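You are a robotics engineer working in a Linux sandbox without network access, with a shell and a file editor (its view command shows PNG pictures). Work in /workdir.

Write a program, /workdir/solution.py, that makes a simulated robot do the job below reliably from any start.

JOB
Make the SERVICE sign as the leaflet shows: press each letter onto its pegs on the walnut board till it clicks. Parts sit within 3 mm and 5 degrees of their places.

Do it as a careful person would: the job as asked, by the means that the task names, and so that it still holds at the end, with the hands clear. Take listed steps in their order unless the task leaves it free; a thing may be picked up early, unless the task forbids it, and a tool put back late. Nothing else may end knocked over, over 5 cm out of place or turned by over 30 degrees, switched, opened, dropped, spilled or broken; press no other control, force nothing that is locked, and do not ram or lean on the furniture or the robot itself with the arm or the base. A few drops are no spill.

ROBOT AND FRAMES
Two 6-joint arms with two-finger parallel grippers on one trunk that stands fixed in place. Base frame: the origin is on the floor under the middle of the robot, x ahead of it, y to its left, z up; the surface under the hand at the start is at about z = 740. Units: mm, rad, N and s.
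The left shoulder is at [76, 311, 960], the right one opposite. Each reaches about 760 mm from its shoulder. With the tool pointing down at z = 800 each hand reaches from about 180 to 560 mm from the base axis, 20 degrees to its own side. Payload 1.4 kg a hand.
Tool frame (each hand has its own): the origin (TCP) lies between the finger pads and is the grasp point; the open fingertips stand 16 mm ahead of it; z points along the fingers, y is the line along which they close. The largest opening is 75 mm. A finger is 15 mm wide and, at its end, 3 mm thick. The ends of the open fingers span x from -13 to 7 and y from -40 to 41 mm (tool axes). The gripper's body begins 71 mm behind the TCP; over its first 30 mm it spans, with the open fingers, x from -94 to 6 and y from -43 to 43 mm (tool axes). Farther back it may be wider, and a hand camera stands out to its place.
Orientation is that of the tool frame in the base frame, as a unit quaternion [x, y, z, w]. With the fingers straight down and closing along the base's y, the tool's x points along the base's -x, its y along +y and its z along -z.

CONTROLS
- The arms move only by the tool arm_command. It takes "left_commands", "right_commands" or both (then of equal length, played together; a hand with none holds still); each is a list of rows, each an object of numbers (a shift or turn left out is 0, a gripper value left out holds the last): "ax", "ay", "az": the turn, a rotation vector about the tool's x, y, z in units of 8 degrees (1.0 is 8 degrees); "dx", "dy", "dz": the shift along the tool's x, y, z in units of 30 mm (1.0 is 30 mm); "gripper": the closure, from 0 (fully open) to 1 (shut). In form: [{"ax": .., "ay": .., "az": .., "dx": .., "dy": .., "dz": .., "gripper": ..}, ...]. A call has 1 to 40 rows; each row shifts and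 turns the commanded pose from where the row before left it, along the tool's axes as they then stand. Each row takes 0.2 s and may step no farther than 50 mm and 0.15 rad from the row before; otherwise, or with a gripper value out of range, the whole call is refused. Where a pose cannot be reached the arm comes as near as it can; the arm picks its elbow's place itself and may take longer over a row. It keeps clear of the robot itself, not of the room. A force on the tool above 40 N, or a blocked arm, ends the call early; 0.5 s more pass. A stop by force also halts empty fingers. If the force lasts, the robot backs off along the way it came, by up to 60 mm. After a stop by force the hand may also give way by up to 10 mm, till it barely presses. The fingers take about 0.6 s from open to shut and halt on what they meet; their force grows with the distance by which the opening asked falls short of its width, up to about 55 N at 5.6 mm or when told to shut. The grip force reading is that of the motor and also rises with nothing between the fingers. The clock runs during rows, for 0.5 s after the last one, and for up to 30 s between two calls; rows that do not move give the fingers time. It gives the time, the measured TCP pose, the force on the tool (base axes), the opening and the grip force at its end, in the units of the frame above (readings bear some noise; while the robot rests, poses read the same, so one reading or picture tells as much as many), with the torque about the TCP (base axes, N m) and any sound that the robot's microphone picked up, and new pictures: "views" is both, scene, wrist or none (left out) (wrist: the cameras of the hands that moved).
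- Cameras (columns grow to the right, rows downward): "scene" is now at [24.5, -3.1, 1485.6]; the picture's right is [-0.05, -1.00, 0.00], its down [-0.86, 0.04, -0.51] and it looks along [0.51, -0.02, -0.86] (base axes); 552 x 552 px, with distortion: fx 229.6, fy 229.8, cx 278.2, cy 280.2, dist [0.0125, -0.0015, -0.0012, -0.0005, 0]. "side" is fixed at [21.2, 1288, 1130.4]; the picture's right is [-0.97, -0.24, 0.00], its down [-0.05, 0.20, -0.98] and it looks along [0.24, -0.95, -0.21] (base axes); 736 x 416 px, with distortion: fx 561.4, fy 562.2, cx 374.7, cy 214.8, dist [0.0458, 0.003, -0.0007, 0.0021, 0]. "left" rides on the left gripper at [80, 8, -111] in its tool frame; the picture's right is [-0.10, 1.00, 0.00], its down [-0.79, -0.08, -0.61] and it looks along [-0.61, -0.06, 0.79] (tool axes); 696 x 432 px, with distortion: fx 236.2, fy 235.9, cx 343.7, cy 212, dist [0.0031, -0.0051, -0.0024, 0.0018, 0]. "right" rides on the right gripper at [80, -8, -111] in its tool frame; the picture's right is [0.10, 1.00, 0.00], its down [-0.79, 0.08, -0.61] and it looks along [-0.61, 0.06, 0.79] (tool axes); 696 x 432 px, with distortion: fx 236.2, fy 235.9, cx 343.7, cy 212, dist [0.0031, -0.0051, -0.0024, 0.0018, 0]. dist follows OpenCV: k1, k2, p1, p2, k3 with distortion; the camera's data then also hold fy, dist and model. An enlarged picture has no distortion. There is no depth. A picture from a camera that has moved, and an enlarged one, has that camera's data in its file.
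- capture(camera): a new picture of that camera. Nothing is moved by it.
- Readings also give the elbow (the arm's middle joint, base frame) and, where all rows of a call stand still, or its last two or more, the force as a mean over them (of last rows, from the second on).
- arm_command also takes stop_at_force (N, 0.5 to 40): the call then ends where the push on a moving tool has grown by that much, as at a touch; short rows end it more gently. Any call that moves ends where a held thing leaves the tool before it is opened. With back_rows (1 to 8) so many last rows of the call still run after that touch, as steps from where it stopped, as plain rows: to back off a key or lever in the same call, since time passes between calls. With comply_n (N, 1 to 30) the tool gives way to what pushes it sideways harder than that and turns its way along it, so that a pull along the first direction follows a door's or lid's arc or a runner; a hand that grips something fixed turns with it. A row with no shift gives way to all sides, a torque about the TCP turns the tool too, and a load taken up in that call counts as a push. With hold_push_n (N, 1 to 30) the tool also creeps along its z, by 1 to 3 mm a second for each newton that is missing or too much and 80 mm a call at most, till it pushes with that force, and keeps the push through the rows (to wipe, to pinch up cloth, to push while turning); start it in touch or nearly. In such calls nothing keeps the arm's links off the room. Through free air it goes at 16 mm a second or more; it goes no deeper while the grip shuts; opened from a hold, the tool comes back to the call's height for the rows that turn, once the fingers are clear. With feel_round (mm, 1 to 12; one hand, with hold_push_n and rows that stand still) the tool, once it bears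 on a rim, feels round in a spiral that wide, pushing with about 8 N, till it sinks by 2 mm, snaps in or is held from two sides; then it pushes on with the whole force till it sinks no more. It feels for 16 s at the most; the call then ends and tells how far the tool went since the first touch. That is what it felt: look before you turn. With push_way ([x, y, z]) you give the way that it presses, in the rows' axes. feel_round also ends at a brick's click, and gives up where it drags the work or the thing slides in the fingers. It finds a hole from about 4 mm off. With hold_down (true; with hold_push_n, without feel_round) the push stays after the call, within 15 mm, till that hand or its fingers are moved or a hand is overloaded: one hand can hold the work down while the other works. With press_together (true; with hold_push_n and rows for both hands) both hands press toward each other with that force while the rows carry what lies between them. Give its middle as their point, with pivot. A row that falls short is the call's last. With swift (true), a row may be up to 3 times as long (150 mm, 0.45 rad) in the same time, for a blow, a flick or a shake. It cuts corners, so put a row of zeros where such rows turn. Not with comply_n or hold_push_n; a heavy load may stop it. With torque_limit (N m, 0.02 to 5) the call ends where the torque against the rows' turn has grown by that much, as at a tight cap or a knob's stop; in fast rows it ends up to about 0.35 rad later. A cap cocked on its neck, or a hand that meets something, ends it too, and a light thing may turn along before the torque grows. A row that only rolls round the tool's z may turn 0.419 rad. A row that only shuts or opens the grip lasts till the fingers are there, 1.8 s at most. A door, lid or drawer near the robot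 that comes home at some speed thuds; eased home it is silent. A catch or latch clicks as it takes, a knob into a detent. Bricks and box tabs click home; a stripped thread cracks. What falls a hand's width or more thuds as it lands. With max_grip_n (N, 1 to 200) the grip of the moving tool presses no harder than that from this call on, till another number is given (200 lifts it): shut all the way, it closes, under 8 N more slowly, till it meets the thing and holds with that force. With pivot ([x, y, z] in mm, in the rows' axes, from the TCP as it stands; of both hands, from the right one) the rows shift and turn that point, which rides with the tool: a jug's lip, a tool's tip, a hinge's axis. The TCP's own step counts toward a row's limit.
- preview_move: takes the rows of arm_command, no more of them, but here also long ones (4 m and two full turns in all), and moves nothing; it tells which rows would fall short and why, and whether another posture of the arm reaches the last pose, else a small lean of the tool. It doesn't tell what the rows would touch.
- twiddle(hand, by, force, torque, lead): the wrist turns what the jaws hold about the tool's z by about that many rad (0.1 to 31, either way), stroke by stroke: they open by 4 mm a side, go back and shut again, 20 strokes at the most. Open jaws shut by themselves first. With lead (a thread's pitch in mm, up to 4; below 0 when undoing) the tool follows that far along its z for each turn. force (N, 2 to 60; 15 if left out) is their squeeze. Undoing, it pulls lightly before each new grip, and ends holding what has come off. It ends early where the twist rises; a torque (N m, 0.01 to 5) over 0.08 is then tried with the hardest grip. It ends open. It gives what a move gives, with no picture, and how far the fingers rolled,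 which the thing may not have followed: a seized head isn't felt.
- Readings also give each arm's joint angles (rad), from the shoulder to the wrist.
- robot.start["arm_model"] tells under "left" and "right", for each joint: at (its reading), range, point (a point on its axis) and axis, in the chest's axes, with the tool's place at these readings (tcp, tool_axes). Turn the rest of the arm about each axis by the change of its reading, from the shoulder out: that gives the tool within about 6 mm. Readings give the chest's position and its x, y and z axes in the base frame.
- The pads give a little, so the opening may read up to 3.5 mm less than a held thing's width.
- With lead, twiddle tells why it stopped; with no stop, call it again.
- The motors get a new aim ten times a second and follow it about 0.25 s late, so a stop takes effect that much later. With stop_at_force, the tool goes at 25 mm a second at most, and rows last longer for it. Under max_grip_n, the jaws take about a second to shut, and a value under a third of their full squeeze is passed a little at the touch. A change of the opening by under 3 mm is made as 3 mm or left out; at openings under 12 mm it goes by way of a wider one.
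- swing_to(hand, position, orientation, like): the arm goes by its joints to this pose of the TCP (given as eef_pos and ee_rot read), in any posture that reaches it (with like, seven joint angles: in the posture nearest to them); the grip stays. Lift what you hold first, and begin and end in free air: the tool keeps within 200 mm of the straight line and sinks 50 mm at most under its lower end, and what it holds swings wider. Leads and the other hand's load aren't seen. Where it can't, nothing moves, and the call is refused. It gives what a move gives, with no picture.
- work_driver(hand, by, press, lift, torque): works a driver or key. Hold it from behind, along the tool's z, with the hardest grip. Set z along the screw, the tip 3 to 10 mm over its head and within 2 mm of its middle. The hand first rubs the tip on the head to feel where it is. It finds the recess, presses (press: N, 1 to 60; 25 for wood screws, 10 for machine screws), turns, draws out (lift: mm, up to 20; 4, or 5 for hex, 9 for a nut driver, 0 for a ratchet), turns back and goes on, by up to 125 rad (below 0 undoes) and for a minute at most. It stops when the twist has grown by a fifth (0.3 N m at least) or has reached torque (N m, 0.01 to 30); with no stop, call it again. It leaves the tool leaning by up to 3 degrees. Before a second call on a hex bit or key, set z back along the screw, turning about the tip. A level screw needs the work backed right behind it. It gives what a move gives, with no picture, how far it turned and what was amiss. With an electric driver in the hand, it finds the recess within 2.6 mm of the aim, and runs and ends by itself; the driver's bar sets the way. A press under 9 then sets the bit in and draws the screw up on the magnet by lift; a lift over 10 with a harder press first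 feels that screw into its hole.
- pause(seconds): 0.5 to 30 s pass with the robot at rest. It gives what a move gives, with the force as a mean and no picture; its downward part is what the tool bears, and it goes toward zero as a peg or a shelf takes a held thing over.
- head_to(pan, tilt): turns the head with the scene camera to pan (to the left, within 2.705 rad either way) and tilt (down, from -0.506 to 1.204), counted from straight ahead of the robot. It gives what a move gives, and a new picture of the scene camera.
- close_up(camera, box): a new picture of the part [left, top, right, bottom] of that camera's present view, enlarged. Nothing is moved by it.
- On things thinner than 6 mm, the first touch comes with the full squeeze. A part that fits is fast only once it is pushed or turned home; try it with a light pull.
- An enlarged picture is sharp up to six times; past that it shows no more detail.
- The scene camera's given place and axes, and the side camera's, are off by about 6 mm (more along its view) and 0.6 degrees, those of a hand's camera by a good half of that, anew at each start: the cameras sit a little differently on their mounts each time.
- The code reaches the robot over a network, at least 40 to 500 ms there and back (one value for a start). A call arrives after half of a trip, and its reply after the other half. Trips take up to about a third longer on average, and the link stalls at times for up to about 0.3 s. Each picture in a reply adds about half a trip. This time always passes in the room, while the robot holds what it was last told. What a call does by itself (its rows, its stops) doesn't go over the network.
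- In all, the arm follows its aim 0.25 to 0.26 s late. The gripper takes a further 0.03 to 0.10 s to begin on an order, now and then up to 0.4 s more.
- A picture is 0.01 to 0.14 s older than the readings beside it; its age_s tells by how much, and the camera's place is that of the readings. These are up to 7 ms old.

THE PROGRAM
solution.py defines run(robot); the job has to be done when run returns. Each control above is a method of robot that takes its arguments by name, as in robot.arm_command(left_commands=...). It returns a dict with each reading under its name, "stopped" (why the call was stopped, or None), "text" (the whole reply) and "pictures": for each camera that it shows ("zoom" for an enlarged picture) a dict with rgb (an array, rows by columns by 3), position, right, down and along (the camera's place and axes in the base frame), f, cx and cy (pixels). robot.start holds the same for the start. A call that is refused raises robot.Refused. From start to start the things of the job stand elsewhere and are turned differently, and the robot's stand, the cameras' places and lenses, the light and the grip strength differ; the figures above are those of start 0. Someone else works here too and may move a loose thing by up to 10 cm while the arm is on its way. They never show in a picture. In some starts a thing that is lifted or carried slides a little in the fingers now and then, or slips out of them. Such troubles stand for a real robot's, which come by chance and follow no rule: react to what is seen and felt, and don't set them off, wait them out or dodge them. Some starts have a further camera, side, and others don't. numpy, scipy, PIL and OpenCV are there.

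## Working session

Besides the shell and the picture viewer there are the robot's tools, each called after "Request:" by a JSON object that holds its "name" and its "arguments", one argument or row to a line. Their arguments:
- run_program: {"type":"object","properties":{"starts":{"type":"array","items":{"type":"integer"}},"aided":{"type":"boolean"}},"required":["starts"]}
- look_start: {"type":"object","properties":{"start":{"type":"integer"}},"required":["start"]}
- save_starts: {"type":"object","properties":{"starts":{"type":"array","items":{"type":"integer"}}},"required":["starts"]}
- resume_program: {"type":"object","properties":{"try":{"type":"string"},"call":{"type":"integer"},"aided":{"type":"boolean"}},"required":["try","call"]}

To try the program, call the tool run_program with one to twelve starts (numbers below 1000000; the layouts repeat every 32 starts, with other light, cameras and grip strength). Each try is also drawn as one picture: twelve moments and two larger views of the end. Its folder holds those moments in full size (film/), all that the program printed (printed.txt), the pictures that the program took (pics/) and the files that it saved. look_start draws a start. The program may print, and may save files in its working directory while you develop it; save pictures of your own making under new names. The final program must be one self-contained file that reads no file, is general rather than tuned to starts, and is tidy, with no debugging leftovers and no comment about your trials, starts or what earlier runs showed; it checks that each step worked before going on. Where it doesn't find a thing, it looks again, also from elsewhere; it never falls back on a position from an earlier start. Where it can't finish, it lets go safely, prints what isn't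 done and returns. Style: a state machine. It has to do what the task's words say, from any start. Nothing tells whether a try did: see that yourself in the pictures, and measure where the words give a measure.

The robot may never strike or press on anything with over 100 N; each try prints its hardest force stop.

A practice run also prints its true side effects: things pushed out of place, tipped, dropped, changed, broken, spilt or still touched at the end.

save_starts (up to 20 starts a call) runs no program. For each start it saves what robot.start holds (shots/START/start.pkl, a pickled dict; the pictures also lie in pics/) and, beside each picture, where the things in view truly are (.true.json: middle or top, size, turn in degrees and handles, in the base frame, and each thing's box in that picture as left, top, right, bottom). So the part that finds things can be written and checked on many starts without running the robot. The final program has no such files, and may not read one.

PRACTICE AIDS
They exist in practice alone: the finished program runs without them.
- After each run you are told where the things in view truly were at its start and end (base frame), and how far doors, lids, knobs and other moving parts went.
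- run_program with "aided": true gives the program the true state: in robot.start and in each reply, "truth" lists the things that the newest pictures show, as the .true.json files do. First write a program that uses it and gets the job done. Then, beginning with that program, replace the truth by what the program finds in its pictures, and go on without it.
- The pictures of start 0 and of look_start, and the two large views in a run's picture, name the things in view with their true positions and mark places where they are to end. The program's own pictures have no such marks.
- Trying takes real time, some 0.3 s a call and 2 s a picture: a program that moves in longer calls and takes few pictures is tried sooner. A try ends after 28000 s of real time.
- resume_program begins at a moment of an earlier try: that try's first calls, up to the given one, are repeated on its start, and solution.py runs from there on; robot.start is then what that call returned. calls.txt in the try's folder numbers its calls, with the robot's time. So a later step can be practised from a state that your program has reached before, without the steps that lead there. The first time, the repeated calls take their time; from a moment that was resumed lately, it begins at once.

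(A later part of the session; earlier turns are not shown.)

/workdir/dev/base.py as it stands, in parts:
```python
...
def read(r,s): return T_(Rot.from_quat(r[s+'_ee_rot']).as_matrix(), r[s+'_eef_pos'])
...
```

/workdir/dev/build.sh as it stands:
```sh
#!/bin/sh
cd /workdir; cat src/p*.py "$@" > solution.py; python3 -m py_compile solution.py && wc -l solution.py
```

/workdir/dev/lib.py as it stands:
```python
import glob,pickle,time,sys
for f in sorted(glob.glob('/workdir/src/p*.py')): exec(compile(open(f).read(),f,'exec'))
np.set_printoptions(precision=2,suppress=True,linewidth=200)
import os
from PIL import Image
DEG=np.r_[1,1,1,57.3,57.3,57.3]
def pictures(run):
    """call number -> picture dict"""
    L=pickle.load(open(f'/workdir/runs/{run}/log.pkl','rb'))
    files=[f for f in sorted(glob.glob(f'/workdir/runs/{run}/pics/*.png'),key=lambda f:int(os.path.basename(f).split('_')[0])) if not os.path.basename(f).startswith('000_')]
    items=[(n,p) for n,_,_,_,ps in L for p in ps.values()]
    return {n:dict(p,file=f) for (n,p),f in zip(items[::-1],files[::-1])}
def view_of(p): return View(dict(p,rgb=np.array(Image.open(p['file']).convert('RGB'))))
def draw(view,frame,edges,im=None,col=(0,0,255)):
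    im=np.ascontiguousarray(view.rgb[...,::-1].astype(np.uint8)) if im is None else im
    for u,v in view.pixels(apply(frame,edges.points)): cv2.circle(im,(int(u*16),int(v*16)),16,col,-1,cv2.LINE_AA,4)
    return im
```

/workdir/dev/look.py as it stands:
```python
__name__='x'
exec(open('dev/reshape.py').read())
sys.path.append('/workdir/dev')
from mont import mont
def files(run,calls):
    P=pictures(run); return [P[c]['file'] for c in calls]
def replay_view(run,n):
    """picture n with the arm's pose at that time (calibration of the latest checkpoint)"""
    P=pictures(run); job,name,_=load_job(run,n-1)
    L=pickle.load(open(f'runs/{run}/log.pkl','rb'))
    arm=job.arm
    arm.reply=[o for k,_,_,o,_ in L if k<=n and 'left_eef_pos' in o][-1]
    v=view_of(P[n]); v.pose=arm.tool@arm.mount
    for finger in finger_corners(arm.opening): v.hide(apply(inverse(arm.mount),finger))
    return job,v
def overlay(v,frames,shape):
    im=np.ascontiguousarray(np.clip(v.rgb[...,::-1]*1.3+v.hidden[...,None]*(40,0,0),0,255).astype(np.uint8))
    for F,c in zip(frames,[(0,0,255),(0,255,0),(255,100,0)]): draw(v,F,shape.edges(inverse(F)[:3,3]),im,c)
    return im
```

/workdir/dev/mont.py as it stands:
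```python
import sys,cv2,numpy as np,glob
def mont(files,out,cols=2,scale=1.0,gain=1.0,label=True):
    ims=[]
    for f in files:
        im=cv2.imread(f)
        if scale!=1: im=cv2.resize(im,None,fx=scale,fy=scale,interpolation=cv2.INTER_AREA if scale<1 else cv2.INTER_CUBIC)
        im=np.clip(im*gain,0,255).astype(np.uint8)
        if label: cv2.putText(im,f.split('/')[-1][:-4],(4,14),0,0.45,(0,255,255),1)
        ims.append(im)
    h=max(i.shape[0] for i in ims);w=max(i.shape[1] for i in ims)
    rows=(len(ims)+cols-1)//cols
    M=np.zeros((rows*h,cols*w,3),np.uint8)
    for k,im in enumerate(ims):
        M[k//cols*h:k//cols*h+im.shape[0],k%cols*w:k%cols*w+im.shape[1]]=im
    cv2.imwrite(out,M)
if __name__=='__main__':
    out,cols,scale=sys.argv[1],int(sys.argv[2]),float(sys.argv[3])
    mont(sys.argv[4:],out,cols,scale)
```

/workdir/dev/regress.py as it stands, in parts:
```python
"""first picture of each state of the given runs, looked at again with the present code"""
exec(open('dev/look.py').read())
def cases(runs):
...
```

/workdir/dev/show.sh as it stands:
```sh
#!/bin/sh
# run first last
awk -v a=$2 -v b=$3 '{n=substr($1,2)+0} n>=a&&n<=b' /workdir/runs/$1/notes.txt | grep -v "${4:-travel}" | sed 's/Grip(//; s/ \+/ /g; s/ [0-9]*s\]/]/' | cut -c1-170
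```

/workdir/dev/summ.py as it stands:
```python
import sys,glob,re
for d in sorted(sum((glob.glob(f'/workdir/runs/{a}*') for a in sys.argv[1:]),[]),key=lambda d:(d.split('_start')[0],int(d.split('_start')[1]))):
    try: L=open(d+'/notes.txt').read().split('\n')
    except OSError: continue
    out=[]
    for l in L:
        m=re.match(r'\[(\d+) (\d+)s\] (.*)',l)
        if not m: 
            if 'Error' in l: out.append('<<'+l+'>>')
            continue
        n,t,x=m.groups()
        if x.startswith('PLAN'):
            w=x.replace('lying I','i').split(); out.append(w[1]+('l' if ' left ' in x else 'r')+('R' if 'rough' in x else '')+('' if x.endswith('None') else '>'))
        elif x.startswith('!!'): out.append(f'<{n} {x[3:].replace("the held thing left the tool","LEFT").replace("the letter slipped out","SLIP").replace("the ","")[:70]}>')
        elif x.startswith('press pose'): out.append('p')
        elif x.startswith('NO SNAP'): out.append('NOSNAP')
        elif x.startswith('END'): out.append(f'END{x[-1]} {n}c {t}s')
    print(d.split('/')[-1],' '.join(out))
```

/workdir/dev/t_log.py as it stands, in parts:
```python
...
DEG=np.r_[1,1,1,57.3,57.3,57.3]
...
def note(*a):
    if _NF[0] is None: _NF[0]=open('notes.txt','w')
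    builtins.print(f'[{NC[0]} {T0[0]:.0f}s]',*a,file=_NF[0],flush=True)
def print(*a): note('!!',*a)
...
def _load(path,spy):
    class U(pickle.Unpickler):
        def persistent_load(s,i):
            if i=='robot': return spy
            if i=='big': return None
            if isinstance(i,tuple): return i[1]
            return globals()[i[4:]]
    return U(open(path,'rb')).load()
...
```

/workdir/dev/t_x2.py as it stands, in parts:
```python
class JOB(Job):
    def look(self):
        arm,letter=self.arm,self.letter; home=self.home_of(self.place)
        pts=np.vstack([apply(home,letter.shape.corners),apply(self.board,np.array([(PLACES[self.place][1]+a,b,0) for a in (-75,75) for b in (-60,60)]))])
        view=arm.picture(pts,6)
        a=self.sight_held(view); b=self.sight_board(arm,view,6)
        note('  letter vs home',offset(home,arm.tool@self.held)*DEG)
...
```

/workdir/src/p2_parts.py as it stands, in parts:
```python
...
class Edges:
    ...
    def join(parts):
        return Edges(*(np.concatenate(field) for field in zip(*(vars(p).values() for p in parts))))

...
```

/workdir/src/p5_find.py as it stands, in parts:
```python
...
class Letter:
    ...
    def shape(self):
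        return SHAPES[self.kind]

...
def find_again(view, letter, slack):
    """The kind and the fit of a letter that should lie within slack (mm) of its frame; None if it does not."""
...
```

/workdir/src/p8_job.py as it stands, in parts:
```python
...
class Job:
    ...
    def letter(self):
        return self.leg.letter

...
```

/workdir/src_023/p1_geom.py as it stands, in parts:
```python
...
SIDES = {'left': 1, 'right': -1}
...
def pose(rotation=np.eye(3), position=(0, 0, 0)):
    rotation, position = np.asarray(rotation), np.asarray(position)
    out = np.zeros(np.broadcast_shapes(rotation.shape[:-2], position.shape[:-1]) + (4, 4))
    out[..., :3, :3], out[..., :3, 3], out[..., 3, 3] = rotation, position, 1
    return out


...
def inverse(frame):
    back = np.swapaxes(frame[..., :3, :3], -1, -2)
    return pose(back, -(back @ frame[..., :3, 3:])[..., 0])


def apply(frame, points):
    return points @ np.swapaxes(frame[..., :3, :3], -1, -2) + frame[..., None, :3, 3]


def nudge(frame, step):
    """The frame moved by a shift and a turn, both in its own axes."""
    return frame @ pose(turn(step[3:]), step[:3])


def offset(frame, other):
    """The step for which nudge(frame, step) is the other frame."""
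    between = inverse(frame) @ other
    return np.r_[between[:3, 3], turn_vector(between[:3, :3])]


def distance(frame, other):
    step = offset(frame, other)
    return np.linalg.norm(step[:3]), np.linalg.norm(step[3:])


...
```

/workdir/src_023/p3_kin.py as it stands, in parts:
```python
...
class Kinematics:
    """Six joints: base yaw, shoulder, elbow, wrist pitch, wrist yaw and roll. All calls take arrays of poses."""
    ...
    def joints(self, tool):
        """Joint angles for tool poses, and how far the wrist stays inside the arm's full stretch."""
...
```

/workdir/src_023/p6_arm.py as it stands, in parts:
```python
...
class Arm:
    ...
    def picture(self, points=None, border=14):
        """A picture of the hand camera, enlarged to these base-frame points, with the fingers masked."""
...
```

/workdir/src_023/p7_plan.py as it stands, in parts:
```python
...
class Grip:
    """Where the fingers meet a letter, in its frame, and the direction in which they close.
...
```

```bash
cd /workdir && python3 dev/summ.py 025 026
```

```text
025_start79 Sl p El p Rr p Vr p ir> ir Ir p Cl> Cr p Er p END7 394c 576s
025_start80 Sl p El> <79 grasp: left arm: SLIP> El> El p Rr> Rl p Vr p il> <281 approach: lying I is not where it was> il> <298 grasp: fingers do not get down beside lying I> il> ir <350 grasp: fingers do not get down beside lying I> ir Ir p Cr p Er> Er p END7 533c 872s
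025_start81 Sl p Er> El p Rr> Rr p Vr p il Il> Ir p Cl> Cr p Er> Er <453 align: right arm: SLIP> Er p END7 504c 789s
025_start82 Sl p El p Rr> Rl p Vr p il Ir p Cl> Cr p Er p END7 434c 758s
025_start83 Sl p El> El p Rr p Vr p il> il <257 grasp: fingers do not get down beside lying I> il <276 grasp: fingers do not get down beside lying I> il> ir <319 grasp: fingers do not get down beside lying I> ir <338 grasp: fingers do not get down beside lying I> ir <358 grasp: fingers do not get down beside lying I> ir <381 grasp: fingers do not get down beside lying I> il> il Ir <453 align: right arm: it fell short> <454 set_down: right arm: it fell short> Ir p Cl p Er p END7 606c 1023s
025_start84 Sl p Er> Er p Rr p Vr <199 insert: V does not go onto its pegs> Vr p il> il Il> Ir p Cl> Cr <397 approach: C is not where it was> Cr p Er> <467 set_down: right arm: SLIP> Er p END7 516c 716s
025_start85 Sl <24 approach: S is not where it was> Sl <42 grasp: left arm: SLIP> Sl p Er> El p Rr> <186 set_down: right arm: SLIP> Rl p Vr p il Il p Cl <403 insert: C does not go onto its pegs> <408 set_down: left arm: SLIP> Cr> Cr p El> Er p END7 560c 791s
025_start86 Sl p Er p Rr p Vr p il> il Il> Ir p Cl> Cr p Er p END7 442c 640s
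025_start87 Sl p El p Rr> Rl p Vr> Vr p il Il> Ir p Cl> Cr p Er p END7 450c 675s
025_start88 Sl <25 approach: S is not where it was> Sl p El p Rr> Rl p Vl p il Il p Cl> Cr p Er> Er p END7 466c 629s
025_start89 Sl p Er p Rr p Vr> Vr p il> il Il> Ir p Cr p El> Er p END7 447c 795s
025_start90 Sl p Er> El El p Rr> Rl <158 approach: R is not where it was> Rl p Vr> Vl p il> il Il p Cl p El> El> Er p END7 491c 751s
026_start91 Sl p El p Rr p Vr p il> il Il> Ir p Cr p <387 choose: no hand can get at E> <392 choose: no hand can get at E> <396 choose: no hand can get at E> <400 choose: no hand can get at E> <404 choose: no hand can get at E> <408 choose: no hand can get at E> <412 choose: no hand can get at E> <416 choose: no hand can get at E> <420 choose: no hand can get at E> <424 choose: no hand can get at E> <428 choose: no hand can get at E> <432 choose: no hand can get at E> <436 choose: no hand can get at E> <440 choose: no hand can get at E> <444 choose: no hand can get at E> <448 choose: no hand can get at E> <452 choose: no hand can get at E> <456 choose: no hand can get at E> <460 choose: no hand can get at E> <464 choose: no hand can get at E> <468 choose: no hand can get at E> <472 choose: no hand can get at E> <476 choose: no hand can get at E> <480 choose: no hand can get at E> END6 484c 745s
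026_start92 Sl <24 approach: S is not where it was> Sl> Sl p Er> <120 set_down: right arm: SLIP> Er> <143 grasp: right arm: SLIP> Er> El El p Rr> Rl p Vr p irR> il Ir p Cl> Cr p El> Er p END7 610c 1018s
026_start93 Sl p Er> Er p Rr> Rr <171 align: right arm: SLIP> Rr> Rr <215 align: right arm: SLIP> Rr <236 align: right arm: SLIP> Rr p Vr> Vr p il> <381 grasp: left arm: SLIP> il> il <425 grasp: fingers do not get down beside lying I> il Il> Ir p Cl> Cr p ElR> <605 grasp: fingers do not get down beside E> ElR> <626 grasp: left arm: SLIP> El> Er p END7 731c 1135s
026_start94 Sl p Er> <80 set_down: right arm: SLIP> El p Rr> Rl p Vr> Vr p il> <309 grasp: left arm: it fell short> <310 recover: left arm: it fell short> il> il Il> Ir p Cl> Cr p El> Er p END7 618c 878s
026_start95 Sl p El p Rl p Vr p ir> ir Ir p Cl> <325 grasp: fingers do not get down beside C> Cl> Cr p Er p END7 462c 640s
026_start96 Sl p El p Rl> Rl p Vr p il> il Il> Ir p Cl> Cr p Er> Er p END7 488c 767s
026_start97 Sr> Sl <49 approach: S is not where it was> Sl p El p Rr p Vr <219 grasp: fingers do not get down beside V> Vr p ir Ir p Cl> Cr p Er> Er p END7 464c 754s
026_start98 Sl p El> El p Rr p Vr> Vr p il> il Il <346 insert: I does not go onto its pegs> Ir p Cl> Cr p Er> Er p END7 564c 858s
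```

```bash
cd /workdir && dev/show.sh 026_start94 22 150 'travel\|sink'
```

```text
[22] PLAN S [316.64 79.96 759. ] 1.01 left x=0.3, y=-15, degrees=32, width=46, style='snug', gap=9.0) True 0 None
[24] letter S 0.99 0.97 [ 1.84 0.45 -2.4 0.42 0.11 -0.11]
[26] letter S 0.99 0.96 [-0.25 0.28 -0.09 0.14 0.12 -0.04]
[33] shut 45.5 52.5 [ 0.34 -0.46 1.01 0.22 0.09 -0.06]
[36] held 0.88 0.62 [-0.35 0.71 0.85 0.29 0.29 0.42]
[36] board 0.89 [-0.03 2.47 2.28 -0.72 -0.1 0.18]
[36] letter vs home [-0.49 -2.39 34.46 1.06 0.33 -0.34]
[39] held 0.95 0.74 [ 0.03 0.03 -0.01 -0.05 -0.01 -0.01]
[39] board 0.91 [ 0.54 -0.5 -0.68 -0.07 0.12 -0.04]
[39] letter vs home [-1.14 -0.42 12.84 -0.16 0.32 0.2 ]
[50] letter S 0.98 0.95 [ 0.14 0.01 -0.31 0.56 0.11 0.06]
[50] board 0.92 [ 0.45 -0.7 0.29 -0. 0.05 -0.17]
[50] INSPECT S [-0.32 0.17 0.47 0.55 0.07 0.22] False
[50] press pose 19.999999999999993 (np.float64(21.530818019391702), np.float64(0.36450386248239164))
[59] press 12.0 [480.98 160.25 797.95] [-2.8 0. 15.4]
[60] >> None ['heard: snap']
[60] press 16.0 [480.3 161.28 797.01] [-1.3 0.6 19.6]
[64] letter S 0.99 0.91 [-0.44 -0.2 -1.69 -0.07 -0.08 0.15]
[64] board 0.9 [-0.6 0.3 0.03 -0.12 -0.15 0.12]
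[64] INSPECT S [-0.17 0.01 -0.82 0.57 0.09 0.24] True
[64] PLAN E [ 494.75 -421.34 759. ] 2.27 right x=-2, y=0, degrees=0, width=40, style='snug', gap=9.0) False 10 (array([310., -60.]), -158)
[67] letter E 1.0 0.9 [-0.26 -1.25 -0.35 -1. 0.43 0.41]
[70] letter E 0.99 0.88 [-0.06 -0.26 -0.18 -0.1 0.13 0.07]
[76] shut 39.6 52.2 [ 0.58 -0.08 0.46 0.03 0.21 0.15]
[79] held 0.96 0.69 [ 0.05 -0.15 -2.22 -0.9 -0.19 -0.09]
[80] >> stopped in row 3 (right hand): the held thing left the tool; the commanded pose is now the measured one ['stopped in row 3 (right hand): the held thing left the t
[80] !! set_down: right arm: the letter slipped out
[87] survey [483.16 -16.46 760.7 ] [('C', [436.0, 376.0, 759.0]), ('lying I', [567.0, 369.0, 754.0]), ('R', [650.0, -331.0, 759.0]), ('V', [593.0, -452.0, 759.0]), ('L', 
[87] PLAN E [311.7 -63.36 759. ] 1.07 left x=-2, y=0, degrees=0, width=40, style='snug', gap=9.0) True 10 None
[90] letter E 1.0 0.91 [ 4.61 -0.03 0.47 1.21 -0.55 -0.11]
[93] letter E 1.0 0.91 [ 0.45 0.17 -0.24 0.25 -0.25 -0.2 ]
[100] shut 39.6 51.9 [ 1.38 0.63 0.69 0.02 0.31 -0.02]
[103] held 0.99 0.52 [ 0.16 0.58 0.08 0.13 -0.01 0.11]
[103] board 0.9 [-0.2 0.33 -0.38 -0.37 0.25 0.12]
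[103] letter vs home [-2.82 0.89 31.67 0.33 0.05 -0.41]
[107] held 1.0 0.56 [-0.02 -0.08 0.13 -0.04 -0.09 -0.06]
[107] board 0.93 [ 2.54 -0.89 0.93 0.04 -0.17 -0.14]
[107] letter vs home [-2.71 0.6 10.64 -0.23 0.13 0.23]
[124] held 0.99 0.59 [-0. 0.06 -0.11 0.06 0.08 0.05]
[124] board 0.9 [-0.45 0.03 -0.17 0.04 0.06 -0.03]
[124] letter vs home [ 1.37 1.72 15.27 0.62 -0.27 -0.08]
[136] letter E 0.99 0.84 [-0.75 0.92 -0.84 0.34 -0.21 -0.06]
[136] board 0.96 [-0.87 0.77 0.4 0.04 -0.19 0.08]
[136] INSPECT E [ 0.15 0.34 0.32 0.31 -0.06 -0.16] False
[136] press pose 19.999999999999993 (np.float64(10.220739486372548), np.float64(0.19465567520636257))
[147] press 12.0 [481.83 100.42 798.46] [-2.1 1.5 16. ]
[148] >> None ['heard: snap']
[148] press 16.0 [481.14 100.51 797.67] [-1.8 0.8 20.7]
```

View /workdir/runs/026_start94/film.png

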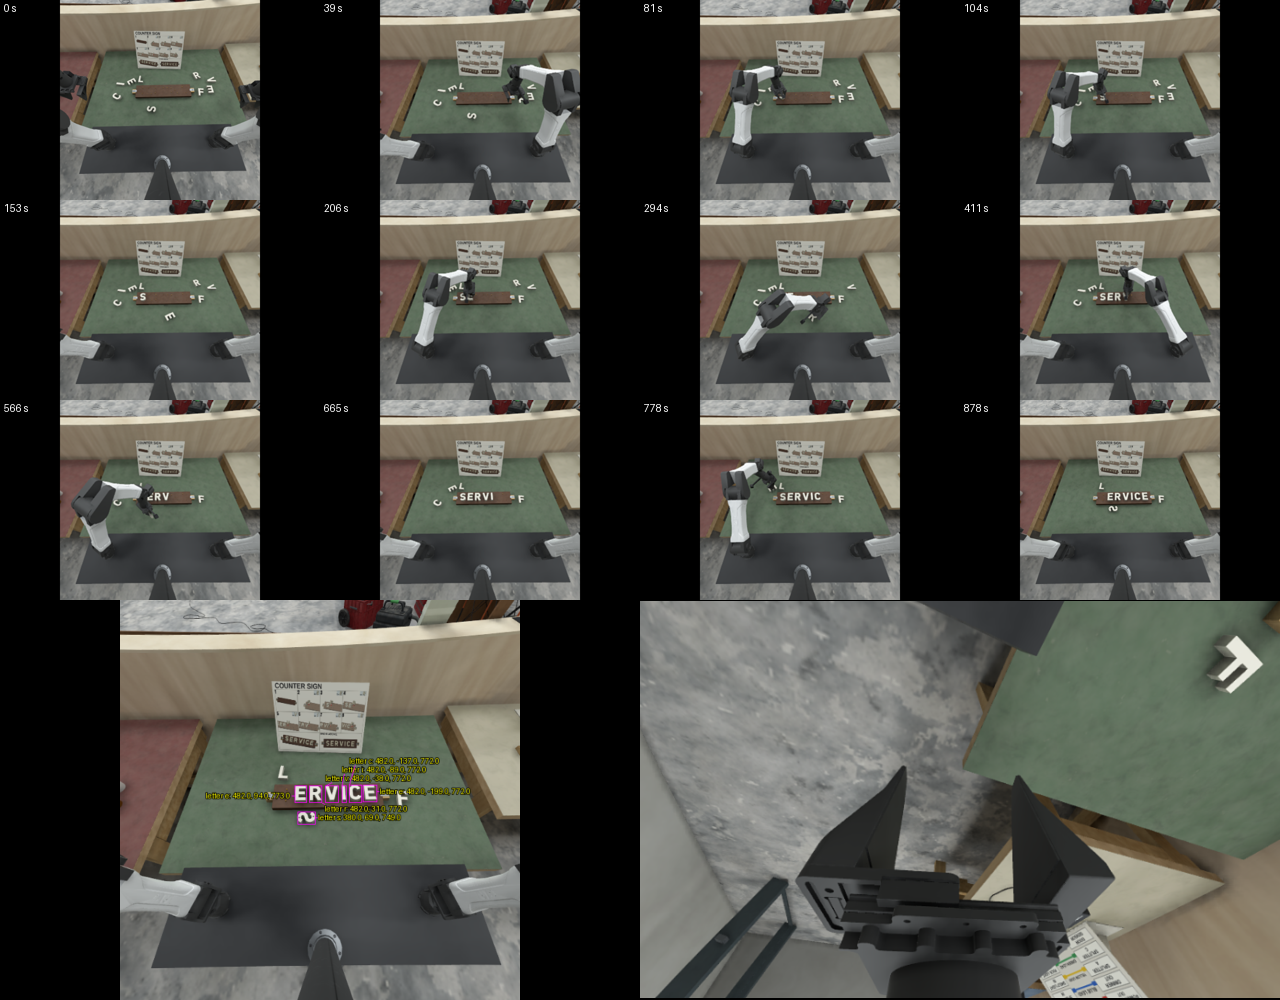

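```bash
cd /workdir && dev/show.sh 026_start94 540 620 'xxx'; grep -n "" runs/026_start94/calls.txt | sed -n 552,566p | cut -c1-200
```

```text
[540] travel left [587.54 274.64 814.94] 31 23.2
[543] letter E 0.98 0.92 [-2.96 2.64 1.05 0.27 -0.18 -0.43]
[546] letter E 0.97 0.92 [ 0.59 -0.18 -0.67 0.05 0.03 0.23]
[548] sink [ 1.3 0.7 17.78] [3.9 0.5 0.8]
[549] sink [-0.37 -0.87 11.95] [-3.2 -0.6 0.2]
[550] sink [-0.57 0.27 8.53] [-1.5 -0.4 1.4]
[551] sink [1. 0.18 4.39] [ 3.3 -0.3 -0.4]
[552] sink [ 0.61 -0.13 0.58] [-1.5 0. -0.1]
[553] shut 39.4 51.6 [-0.33 0.19 0.78 0.13 0.01 -0.04]
[554] travel left [307.75 35.08 814.94] 16 0.9
[555] >> None ['heard: pop, pop']
[557] held 0.92 0.73 [ 0.13 2.09 0.38 -1.74 0.17 0.1 ]
[559] sink [ 0.08 -0.77 13.97] [ 0.5 -0.6 -1.2]
[560] sink [-1.81 2.13 9.7 ] [-1. 0.4 0.1]
[561] sink [-0.53 0.14 7.33] [ 0.4 0.7 -0.4]
[562] sink [-0.8 0.65 4.22] [-0.6 -1.2 0.3]
[563] sink [ 1.71 -1.9 3. ] [-0.1 0.3 0.2]
[564] sink [ 1.32 -1.67 1.21] [0.9 0.3 1.8]
[565] sink [ 1.52 -1.34 1.3 ] [-0.4 -0.1 2.9]
[566] sink [ 1.63 -1.13 1.3 ] [0.1 0.4 2.8]
[568] PLAN E [311.63 28.86 759. ] 1.01 right x=-2, y=0, degrees=0, width=40, style='snug', gap=9.0) True 0 None
[568] travel left [ 120. 519.9 1000. ] 28 12.7
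[569] travel right [311.01 32.31 814. ] 34 31.3
[571] letter E 0.99 0.9 [-2.22 -2.98 -0.08 0.64 -0.07 0.15]
[574] letter E 1.0 0.92 [ 0.79 0.16 -0.52 0.25 -0.17 0.09]
[575] sink [ 0.66 0.54 19.16] [-0.2 -1.3 0.5]
[576] sink [-0.72 -1.23 13.18] [-0.2 -0.6 -0.5]
[577] sink [0.73 0.8 9.33] [0.9 0.4 0.5]
[578] sink [0.93 0.18 5.36] [ 0.4 0.9 -0.5]
[579] sink [-0.49 -0.99 0.73] [-0.3 -0.6 1.2]
[580] shut 39.6 52.0 [-0.51 -1.92 0.82 0.34 -0. 0.04]
[581] travel right [ 482.33 -193.63 817.73] 14 0.7
[583] held 0.94 0.43 [ 0. 1.47 1.98 0.12 -0.01 -0.17]
[583] board 0.97 [ 0.44 -0.42 0.84 -0.21 0.14 -0.02]
[583] letter vs home [-1.63 3.35 37.55 0.17 -0.2 -0.14]
[586] held 1.0 0.53 [ 0.03 -0.03 0.05 0. -0.09 -0.03]
[586] board 0.93 [-0.25 -0.44 -0.25 0.29 -0.06 0.1 ]
[586] letter vs home [ 0.98 0.39 13.57 -0.17 0.07 -0.38]
[591] sink [0.15 0.85 8.12] [-0.8 -0.9 0.4]
[592] sink [ 0.15 -0.46 6.54] [-0.1 -0.6 0.3]
[593] sink [0.46 0.46 5.67] [-2.8 -0.3 -0.2]
[594] sink [ 0.93 -0.14 5.31] [-1. -0.1 0.5]
[595] sink [ 1.14 -0.14 5.32] [1.7 0.2 1.6]
[596] sink [ 0.64 -0.14 4.35] [ 2.7 1.4 -0.5]
[597] sink [-0.18 0.54 2.34] [ 0.3 0.8 -0.5]
[598] sink [-0.79 1.13 0.62] [-3.5 -0.9 -0.3]
[601] letter E 1.0 0.85 [ 0.33 -0.28 0.03 0.03 -0.05 -0.14]
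[601] board 0.98 [-0.17 -0.26 0.21 -0.14 -0.05 -0.03]
[601] INSPECT E [ 0.51 0.02 0.91 0.15 -0.03 -0.12] False
[601] press pose 10.000000000000012 (np.float64(11.90276819700815), np.float64(0.18750680345194934))
[601] travel right [ 488. -194.58 815. ] 4 0.3
[604] sink [0.03 0.51 7.84] [ 0.1 0.3 -0.1]
[605] sink [0.62 0.32 6.78] [ 0.7 -0.6 0.9]
[606] sink [ 0.31 -0.59 5.26] [-0.6 0.4 -0.7]
[607] sink [0.29 0.52 2.87] [-2.6 -0.9 1.1]
[608] sink [ 0.29 -0.09 2.97] [-1.1 0.6 1. ]
[609] sink [ 0.29 -0.19 2.77] [-0.4 -0.5 2.3]
[610] press 12.0 [ 487.68 -195.08 797.58] [ 1.1 -0.7 15.2]
[611] press 16.0 [ 487.38 -195.09 797.07] [ 0.1 0.5 17.4]
[612] >> None ['heard: snap']
[612] press 20.0 [ 486.86 -195.2 795.48] [ 0.1 0.6 22.8]
[614] travel right [ 479.04 -195.08 806.82] 4 1.0
[616] letter E 1.0 0.85 [-0.25 -0.46 -1.7 -0.04 -0.14 0.03]
[616] board 0.98 [ 0.31 -0.24 -1.01 -0.06 -0.26 -0.21]
[616] INSPECT E [ 0.05 0.27 -0.45 0.18 -0. -0. ] True
[616] travel right [ 120. -520.1 1000. ] 28 1.1
[618] END placed 7
552:552 786.5 s arm_command
553:553 787.7 s arm_command
554:554 789.1 s arm_command
555:555 793.0 s arm_command
556:556 794.0 s arm_command
557:557 794.1 s close_up
558:558 795.6 s arm_command
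559:559 796.7 s arm_command
560:560 797.7 s arm_command
561:561 798.8 s arm_command
562:562 799.8 s arm_command
563:563 800.8 s arm_command
564:564 801.8 s arm_command
565:565 802.6 s arm_command
566:566 803.4 s arm_command
```

```bash
cd /workdir && grep -h "heard" runs/02[456]*/notes.txt | sed 's/.*heard/heard/' | sort | uniq -c; grep -l "pop\|thud" runs/02[456]*/notes.txt; cat > dev/sag.py <<'EOF'
exec(open('dev/lib.py').read())
rows=[]
for d in sorted(glob.glob('runs/02[456]_*')):
    L=pickle.load(open(d+'/log.pkl','rb')); n=int(d.split('start')[1])%32
    st=pickle.load(open(f'shots/{n}/start.pkl','rb'))
    def rd(o,s): return pose(Rotation.from_quat(o[s+'_ee_rot']).as_matrix(),o[s+'_eef_pos'])
    first=[o for _,name,_,o,_ in L if 'left_eef_pos' in o][0]
    aim={}; kin={s:Kinematics(st,s) for s in SIDES}; last={}
    for k,name,kw,o,_ in L:
        if name!='arm_command': continue
        s='left' if 'left_commands' in kw else 'right'
        if s not in aim:
            aim[s]=rd(st,s)
        before=aim[s]; prev=before
        for r in kw[s+'_commands']:
            prev=aim[s]
            aim[s]=nudge(aim[s],np.r_[30*r['dx'],30*r['dy'],30*r['dz'],radians([8*r['ax'],8*r['ay'],8*r['az']])])
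        if o['stopped'] or 'out of reach' in o['text']: aim[s]=rd(o,s); continue
        far=distance(before,aim[s])[0]
        if far>150:
            q,qa,qb,qp=(kin[s].joints(x)[0] for x in (rd(o,s),aim[s],before,prev))
            rows.append((int(d.split('start')[1]),k,far,*(rd(o,s)-aim[s])[:3,3],*np.degrees(q-qa),*np.sign(qa-qp),o[s+'_opening'],*aim[s][:3,3]))
R=np.array(rows); np.save('/tmp/sag.npy',R)
ok=R[:,-1]<900
print(len(R),np.percentile(R[ok,3:6],[0,1,5,50,95,99,100],axis=0))
for j in range(6):
    print(j,[ (sg,np.percentile(R[R[:,12+j]==sg,6+j],[5,50,95])) for sg in (-1,1)])
print(R[R[:,0]==94][-8:,:6])
EOF
python3 dev/sag.py
```

```text
      1 heard: pop, pop']
    223 heard: snap']
runs/026_start94/notes.txt
1093 [[ -58.48 -351.7   -67.  ]
 [ -55.99 -345.21  -61.26]
 [ -42.01 -325.17  -56.23]
 [   0.09   -0.68    0.74]
 [  38.22  280.01   51.04]
 [ 111.37  352.47   59.87]
 [ 114.3   357.38   64.7 ]]
0 [(-1, array([-35.37,   0.14,  26.67])), (1, array([-13.61,  -0.25,   5.45]))]
1 [(-1, array([-58.69,   0.16,  17.1 ])), (1, array([-24.05,  -0.36,   8.35]))]
2 [(-1, array([-13.63,  -0.02,  11.51])), (1, array([-16.46,  -0.17,  15.88]))]
3 [(-1, array([-20.61,   0.15,  10.81])), (1, array([-21.68,  -0.29,   9.8 ]))]
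4 [(-1, array([-0.57,  0.11,  1.32])), (1, array([-0.94, -0.07,  0.64]))]
5 [(-1, array([-13.04,   0.13,   8.42])), (1, array([-38.07,  -0.25,  18.76]))]
[[ 94.   509.   271.33  -0.13   1.72  -0.91]
 [ 94.   540.   562.02   3.19  -1.2    1.38]
 [ 94.   541.   538.37   2.89   7.82  20.35]
 [ 94.   555.   357.99   2.65   5.34  13.7 ]
 [ 94.   569.   523.02   2.86   1.43  17.73]
 [ 94.   570.   604.49   1.15  -0.92   1.95]
 [ 94.   582.   289.69   1.58   1.03  -0.01]
 [ 94.   617.   512.78   3.88  -2.17   1.29]]
```

```bash
cd /workdir && python3 - <<'EOF'
s=open('dev/sag.py').read()
s=s.replace("exec(open('dev/lib.py').read())","exec(open('dev/look.py').read())").replace("aim={}; kin={s:Kinematics(st,s) for s in SIDES}; last={}","job=_load(d+'/ck_0_survey.pkl',None)[0]; aim={a.side:a.aim for a in job.arms}; kin={a.side:a.kin for a in job.arms}")
open('dev/sag.py','w').write(s)
EOF
python3 dev/sag.py
```

```text
1093 [[-5.5  -6.03 -8.21]
 [-3.3  -4.05 -5.83]
 [-2.4  -2.65 -4.48]
 [-0.24  0.24  0.6 ]
 [ 2.05  3.04  3.33]
 [ 3.42  4.92  4.86]
 [ 4.28  7.51  6.07]]
0 [(-1, array([-0.1 ,  0.19,  0.56])), (1, array([-0.48, -0.19,  0.1 ]))]
1 [(-1, array([-0.19,  0.3 ,  0.84])), (1, array([-0.84, -0.28,  0.34]))]
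2 [(-1, array([-0.76,  0.26,  1.32])), (1, array([-0.76, -0.13,  0.49]))]
3 [(-1, array([-0.52,  0.17,  0.73])), (1, array([-0.89, -0.23,  0.35]))]
4 [(-1, array([-0.14,  0.09,  0.41])), (1, array([-0.42, -0.08,  0.22]))]
5 [(-1, array([-0.19,  0.2 ,  0.57])), (1, array([-0.6 , -0.21,  0.15]))]
[[ 94.   509.   271.33  -0.13   1.72  -0.91]
 [ 94.   540.   562.02   3.19  -1.2    1.38]
 [ 94.   541.   538.37   2.51   7.51  -0.25]
 [ 94.   555.   357.99   2.26   5.04  -7.46]
 [ 94.   569.   523.02   2.08   1.14  -3.76]
 [ 94.   570.   604.49   1.15  -0.92   1.95]
 [ 94.   582.   289.69   1.58   1.03  -0.01]
 [ 94.   617.   512.78   3.88  -2.17   1.29]]
```

```bash
cd /workdir && dev/show.sh 025_start83 236 300 'travel' | cut -c1-130; echo ....; dev/show.sh 025_start83 445 462 xxx
```

```text
[236] sink [-0.7 0.15 14.07] [-2. -0.4 0. ]
[237] sink [-0.79 0.45 11.48] [-0.5 0.3 -0.3]
[238] sink [2.22 0.02 9.29] [ 0.2 0.4 -0.8]
[239] sink [0.92 0.13 6.59] [0.8 0.6 0.9]
[240] sink [-1.38 0.63 3.41] [0.4 0.2 0.4]
[241] sink [-1.18 0.13 0.73] [-0.7 -0.3 0.4]
[243] PLAN lying I [518.77 360.13 754. ] 2.63 left x=0, y=0, degrees=90, width=72, style='tight', gap=9.0) False 20 None
[245] letter I 0.64 0.82 [-5.95 1.1 0.87 0.23 0.14 0.21]
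[245] letter lying I 0.98 0.99 [-2.74 2.31 -0.4 -0.44 -0.32 -0.31]
[245] holes [93.75 96.2 91.96 96.37 95.81 97.28]
[248] letter I 0.66 0.97 [-2.38 -0.21 -3.76 -0.87 -6.92 -2.89]
[248] letter lying I 0.92 0.96 [ 3.94 0.58 -0.84 0.05 -0.78 -0.62]
[255] sink [ 0.36 0.24 15.43] [-0.6 0.5 -0.5]
[256] sink [ 1.44 -0.16 15.21] [-0.1 0. -0.2]
[257] sink [ 2.99 0.22 14.77] [0.1 0.1 0.6]
[257] !! grasp: the fingers do not get down beside the lying I
[263] survey [443.36 23.67 760.7 ] [('C', [409.0, 381.0, 759.0]), ('lying I', [518.0, 356.0, 754.0]), ('L', [577.0, 224.0, 759.0])
[263] PLAN lying I [517.93 355.89 754. ] 3.63 left x=0, y=0, degrees=90, width=72, style='tight', gap=9.0) False 20 None
[265] letter I 0.82 0.9 [-16.62 -1.26 14.94 -0.2 -13.27 -0.54]
[265] letter lying I 0.98 0.99 [-0.29 2.46 0.32 -0.43 -0.07 -0.77]
[265] holes [106.22 109.12 104.9 106.57 107.31 111.02]
[268] letter I 0.64 0.97 [-0.42 -0.79 -3.38 -0.8 -6.31 -2.65]
[268] letter lying I 0.93 0.96 [ 5.96 -0.03 -0.32 0.03 -0.61 -0.37]
[272] sink [ 0.5 0.31 16.1 ] [-0.3 0.3 0.9]
[273] sink [ 2.05 0.6 14.45] [ 0.1 -0.6 1.3]
[274] sink [ 1.74 0.71 14.15] [0.7 0.2 2.2]
[275] sink [ 1.96 0.2 14.17] [ 1.3 -0.3 2. ]
[276] sink [ 0.98 0.51 13.9 ] [-1.1 0.6 1.2]
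[276] !! grasp: the fingers do not get down beside the lying I
[282] survey [443.36 23.67 760.7 ] [('lying I', [516.0, 356.0, 754.0]), ('C', [409.0, 381.0, 759.0]), ('L', [577.0, 224.0, 759.0])
[282] PLAN lying I [515.93 356.26 754. ] 3.99 left x=0, y=0, degrees=0, width=19, style='snug', gap=9.0) False 0 (array([310., -30
[284] letter I 1.0 0.79 [ -4.46 -0.79 -10.48 -2.76 -0.76 0.16]
[284] letter lying I 1.0 0.98 [-1.17 1.51 0.59 1.35 0.79 -0.34]
[286] letter I 0.88 0.82 [-2.15 1.23 -1.76 1.83 0.62 -0.28]
[286] letter lying I 1.0 0.97 [-0. -0.3 0.3 -0.18 0.6 -0.04]
[287] sink [ 2.23 -0.16 14.27] [-0.8 0.7 -0.3]
[288] sink [1.02 0.03 9.17] [ 1.2 -0.4 -0.6]
[289] sink [ 0.33 -0.39 4.57] [1.4 0.7 0.7]
[290] sink [-0.99 0.6 0.98] [-0.3 0. 0.4]
[291] shut 18.0 57.2 [ 1.08 0.31 -0.68 0. -0.04 0.08]
[295] held 1.0 0.53 [-0.15 -0.14 -0.04 -0.24 0.33 0.05]
[297] sink [ 0.5 -0.73 14.27] [-0.6 0.3 0.5]
[298] sink [ 0.5 -0.73 11.67] [-0.2 -0.4 0.3]
[299] sink [-1.47 0.6 8.13] [ 0.7 -0.6 -0.4]
[300] sink [ 0.9 -0.52 6.69] [ 0.9 -0.3 -0.1]
....
[445] sink [-0.04 1.35 13.9 ] [0.6 0.8 0.1]
[446] sink [-0.75 -0.76 9.24] [ 1.4 0.8 -0.7]
[447] sink [-0.18 -2.04 4.37] [-1.5 -2.5 0.1]
[448] sink [ 1.79 -0.14 -0.33] [-1.1 -2.8 -0.4]
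[449] shut 13.3 57.2 [-1.27 0.65 -0.38 -0.05 -0.08 0.11]
[450] travel right [442.83 -44.83 817.42] 9 2.1
[453] !! align: right arm: it fell short
[453] travel right [310.94 -32.28 814.75] 26 3.2
[454] !! set_down: right arm: it fell short
[454] travel right [280. -32.47 814.75] 7 16.2
[456] held 0.65 0.4 [ 0.25 -1.44 0.42 -0.11 0.63 -0.12]
[456] held 0.57 0.4 [ 0.22 -0.5 0.99 1.63 0.28 -0.05]
[456] held 0.65 0.4 [ 0.24 -1.44 0.36 -0.2 0.68 -0.11]
[458] sink [ 0.37 0.83 35.97] [ 1.3 2.7 -0.6]
[459] sink [ 0.54 0.43 33.23] [ 0.1 0. -0.2]
[460] sink [ 0.82 -1.04 28.9 ] [-0.7 0.1 -0.5]
[461] sink [-0.59 -0.05 25.1 ] [-0.3 -1.2 0.7]
[462] sink [-0.29 -0.24 20.54] [-0.6 0.3 -1.1]
```

```bash
cd /workdir && python3 - <<'EOF'
exec(open('dev/look.py').read())
import re
ims=[]
for d in sorted(glob.glob('runs/02[456]_*')):
    run=d.split('/')[-1]; L=open(d+'/notes.txt').read().split('\n')
    for i,l in enumerate(L):
        if 'do not get down' in l:
            j=max(k for k in range(i) if ' letter ' in L[k]); n=int(L[j][1:].split()[0])
            plan=[x for x in L[:i] if 'PLAN' in x][-1]
            print(run,n,' '.join(plan.split('PLAN')[1].replace('Grip(','').split())[:120]); print('      ',' '.join(L[j].split()[2:])); print('      ',' | '.join(' '.join(x.split('sink')[1].split()) for x in L[i-4:i:3] if 'sink' in x))
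EOF
```

```text
024_start67 127 R [ 582.59 -283.57 759. ] 2.37 right x=-0.8, y=13, degrees=0, width=47.4, style='snug', gap=9.0) True 20 (array([310., -
       letter R 1.0 0.96 [-0.03 -0.17 0.09 0.2 -0.28 -0.03]
       [0.21 0.18 7.98] [-0.5 0.5 -0.7] | [-0.2 -0.18 7.01] [0.1 0.6 0.6]
024_start69 227 V [ 361.03 -542.02 759. ] 1.06 right x=16.8, y=24, degrees=-14.7, width=14, style='snug', gap=4.5) True 10 None
       letter V 1.0 0.93 [-0.35 0.08 -0.22 -0.27 -0.35 -0.27]
       [ 1.91 -1.55 19.93] [ 0.5 -0.5 0.7]
024_start76 176 V [ 565.53 -591.11 759. ] 2.52 right x=16.8, y=24, degrees=-14.7, width=14, style='snug', gap=4.5) True 35 (array([ 580.
       letter V 0.94 0.96 [-0.33 0.27 0.63 -0.12 -0.15 -0.09]
       [-1.23 0.47 13.16] [-2.9 2.7 0.2] | [ 0.15 0.07 12.88] [-3.7 1.2 0.7]
024_start77 250 lying I [520.89 270.14 754. ] 2.62 left x=0, y=0, degrees=90, width=72, style='tight', gap=9.0) True 20 None
       letter lying I 1.0 0.94 [ 1.14 2.08 0.44 -0.23 -0.33 0.11]
       [ 0.58 -0.07 14. ] [-0.4 -0.4 0.1] | [ 0.38 0.94 12.98] [-1.1 0.5 1.5]
024_start78 211 lying I [485.65 393.39 754. ] 2.66 left x=0, y=0, degrees=90, width=72, style='tight', gap=9.0) False 20 None
       letter lying I 0.91 0.98 [ 3.49 -0.32 -0.32 0.2 -0.85 0.64]
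       [ 2.05 0.5 14.16] [ 1.3 -0.8 1.4]
025_start80 291 lying I [726.77 389.06 754. ] 6.22 left x=0, y=0, degrees=90, width=72, style='tight', gap=9.0) False 56 (array([370., 4
       letter lying I 0.99 0.99 [ 0.71 0.81 0.85 0.27 -0.35 -0. ]
       [ 0.52 -0.93 14.04] [-0.2 -0.2 0.9]
025_start80 344 lying I [280.73 -91.51 754. ] 2.62 right x=0, y=0, degrees=90, width=72, style='tight', gap=9.0) True 20 None
       letter lying I 0.93 0.93 [-4.7 0.99 -0.88 -0.44 0.96 0.67]
       [ 0.83 0.8 14.35] [-0.2 -0.1 0.3] | [ 2.28 3.68 13.48] [-0.4 -0.4 2.8]
025_start83 248 lying I [518.77 360.13 754. ] 2.63 left x=0, y=0, degrees=90, width=72, style='tight', gap=9.0) False 20 None
       letter lying I 0.92 0.96 [ 3.94 0.58 -0.84 0.05 -0.78 -0.62]
       [ 2.99 0.22 14.77] [0.1 0.1 0.6]
025_start83 268 lying I [517.93 355.89 754. ] 3.63 left x=0, y=0, degrees=90, width=72, style='tight', gap=9.0) False 20 None
       letter lying I 0.93 0.96 [ 5.96 -0.03 -0.32 0.03 -0.61 -0.37]
       [ 2.05 0.6 14.45] [ 0.1 -0.6 1.3] | [ 0.98 0.51 13.9 ] [-1.1 0.6 1.2]
025_start83 312 lying I [310.05 -30.51 754. ] 2.61 right x=0, y=0, degrees=90, width=72, style='tight', gap=9.0) False 20 None
       letter lying I 0.94 0.92 [ 2.43 -1.32 -0.99 -0.15 -0.9 0.12]
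       [-0.01 0.43 13.86] [-0.3 -0.2 0.3] | [-0.77 1.76 12.95] [-0.3 -0.3 1.3]
025_start83 332 lying I [305.79 -29.74 754. ] 3.61 right x=0, y=0, degrees=90, width=72, style='tight', gap=9.0) False 20 None
       letter lying I 0.94 0.91 [ 4.36 -0.31 -0.55 -0.04 -0.59 0.34]
       [ 0.56 0.65 13.56] [ 0.9 -1.1 0.6] | [ 0.84 3.74 13.43] [-0.1 -0.5 3.5]
025_start83 351 lying I [305.41 -29.65 754. ] 4.61 right x=0, y=0, degrees=90, width=72, style='tight', gap=9.0) False 20 None
       letter lying I 0.93 0.91 [ 3.6 -0.94 -0.32 -0.06 -0.65 0.17]
       [ 0.03 0.09 13.85] [-0.1 -0.5 0.5] | [ 0.63 0.84 12.97] [0. 0.3 3.3]
025_start83 373 lying I [304.03 -30.27 754. ] 5.61 right x=0, y=0, degrees=90, width=72, style='tight', gap=9.0) False 20 None
       letter lying I 0.93 0.91 [ 4.99 0.32 -0.43 -0.11 -0.7 0.38]
       [-0.39 -0.38 14.35] [-0.1 -0.3 0. ] | [-0.46 1.86 12.63] [-1.1 -0.6 3.3]
026_start93 414 lying I [520.37 299.86 754. ] 2.62 left x=0, y=0, degrees=90, width=72, style='tight', gap=9.0) True 20 None
       letter lying I 1.0 0.92 [-1.51 0.9 0.62 0.21 -0.37 -0.23]
       [ 0.7 0.41 13.32] [-0.4 0. 1. ] | [ 0.48 0.08 13.08] [-0.8 -1.5 2.7]
026_start93 602 E [723.92 152.43 759. ] 5.47 left x=np.float64(-1.601063598584126), y=np.float64(28.66928660492447), degrees=16, width=n
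       letter E 1.0 0.93 [-2.08 -0.14 -0.56 0.46 0.22 -0.22]
       [ 0.74 -0.09 24.14] [-1. -0.6 0.1]
026_start95 319 C [643.96 258.14 759. ] 4.04 left x=0, y=0, degrees=90, width=71.6, style='tight', gap=9.0) True 35 (array([310., 0.]), 
       letter C 0.79 0.97 [-1.27 -1.67 0.63 -0.15 0.15 0.24]
       [ 1.35 0.65 19.18] [ 3.9 -1.3 0. ]
026_start97 203 V [ 586.18 -275.76 759. ] 1.61 right x=16.8, y=24, degrees=-14.7, width=14, style='snug', gap=4.5) True 20 None
       letter V 0.92 0.95 [ 0.33 0.25 0.08 0.3 -0.21 -0.01]
       [-0.6 0.08 9.92] [ 0.9 -0.7 0. ] | [ 1.1 -0.33 9.05] [-0.2 0. -0.1]
```

```bash
cd /workdir && ls runs/025_start83/ck_2[4-7]* runs/025_start83/ck_3[4-6]*; cat > dev/t_y1.py <<'EOF'
RESUME='/workdir/runs/025_start83/ck_349_grasp.pkl'
class JOB(Job):
    def recover(self):
        arm=self.arm
        v=arm.picture(apply(self.letter.frame,self.letter.shape.corners),26)
        found=find_again(v,self.letter,4)
        note('I in tool',offset(inverse(self.leg.hold.tool),arm.mount@found[1].frame)*DEG, (arm.mount@found[1].frame)[:3,3], arm.opening)
        self.robot.capture(camera=arm.side)
        return None
EOF
dev/build.sh dev/t_log.py dev/t_y1.py
```

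```text
runs/025_start83/ck_243_approach.pkl
runs/025_start83/ck_243_choose.pkl
runs/025_start83/ck_246_grasp.pkl
runs/025_start83/ck_24_grasp.pkl
runs/025_start83/ck_257_recover.pkl
runs/025_start83/ck_258_survey.pkl
runs/025_start83/ck_263_approach.pkl
runs/025_start83/ck_263_choose.pkl
runs/025_start83/ck_266_grasp.pkl
runs/025_start83/ck_276_recover.pkl
runs/025_start83/ck_277_survey.pkl
runs/025_start83/ck_345_approach.pkl
runs/025_start83/ck_345_choose.pkl
runs/025_start83/ck_349_grasp.pkl
runs/025_start83/ck_34_align.pkl
runs/025_start83/ck_358_recover.pkl
runs/025_start83/ck_359_survey.pkl
runs/025_start83/ck_365_approach.pkl
runs/025_start83/ck_365_choose.pkl
runs/025_start83/ck_369_grasp.pkl
runs/025_start83/ck_36_insert.pkl
1733 solution.py
```

Request:
{"name": "resume_program", "arguments": {
  "try": "025_start83",
  "call": 349
}}

```text
start 83: the program ran to its end; ended at 610 s after 10 calls; force stops 0; side effects: sg i4 is still touched; picture: runs/027_start83/film.png
truly, at the start (base frame, mm): letter s middle [564.0, 418.0, 749.0], turned -58.0 degrees; letter e middle [407.0, 490.0, 749.0], turned 121.0 degrees; letter r middle [571.0, -177.0, 749.0], turned -88.0 degrees; letter v middle [288.0, -308.0, 749.0], turned -87.0 degrees; letter i middle [591.0, 326.0, 747.0], turned 179.0 degrees; letter c middle [398.0, 388.0, 749.0], turned 3.0 degrees; letter e middle [577.0, -319.0, 749.0], turned 169.0 degrees; letter f middle [412.0, -292.0, 749.0], turned -96.0 degrees
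truly, at the end (base frame, mm): letter s middle [432.0, 207.0, 772.0], turned -90.0 degrees; letter e middle [432.0, 144.0, 772.0], turned -90.0 degrees; letter r middle [432.0, 81.0, 772.0], turned -90.0 degrees; letter v middle [432.0, 12.0, 772.0], turned -90.0 degrees; letter i middle [294.0, -23.0, 747.0], turned 125.0 degrees; letter c middle [398.0, 388.0, 749.0], turned 3.0 degrees; letter e middle [577.0, -319.0, 749.0], turned 169.0 degrees; letter f middle [412.0, -292.0, 749.0], turned -96.0 degrees; letter l middle [565.0, 230.0, 749.0], turned -95.0 degrees
placed 4
```

```bash
cd /workdir && cat runs/027_start83/notes.txt | cut -c1-160; python3 - <<'EOF'
exec(open('dev/look.py').read())
fs=sorted(glob.glob('runs/027_start83/pics/*.png'))[-3:]; print(fs)
ims=[cv2.imread(f) for f in fs if 'zoom' in f]
cv2.imwrite('view/a.png',np.clip(np.vstack([cv2.resize(i,None,fx=1.5,fy=1.5,interpolation=cv2.INTER_CUBIC) for i in ims])*1.5,0,255).astype(np.uint8))
EOF
```

```text
[351 601s] letter I 0.65 0.9 [-2.98  0.19 -3.3   0.73 -6.26  2.3 ]
[351 601s] letter lying I 0.94 0.91 [ 3.6  -0.77 -0.4  -0.07 -0.53  0.19]
[355 606s]    sink [-0.05  0.44 14.26] [-3.   0.4  0.1]
[356 607s]    sink [ 0.21  1.38 13.49] [-0.5 -0.5  0.8]
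[357 608s]    sink [ 1.67  3.54 13.8 ] [ 0.9 -0.1  2.6]
[357 608s] !! grasp: the fingers do not get down beside the lying I
[358 608s] letter I 1.0 0.41 [ 9.63  0.5  -4.64 -0.25 13.05 -1.25]
[358 608s] letter lying I 0.95 0.88 [ 1.36  0.37  0.26 -0.18 -0.2  -0.62]
[358 608s] I in tool [ -1.52   3.43 -13.59   0.35   0.6   -0.72] [ 8.69  3.43 17.  ] 74.8
[359 608s] END placed 4
['runs/027_start83/pics/396_zoom.png', 'runs/027_start83/pics/403_zoom.png', 'runs/027_start83/pics/404_right.png']
```

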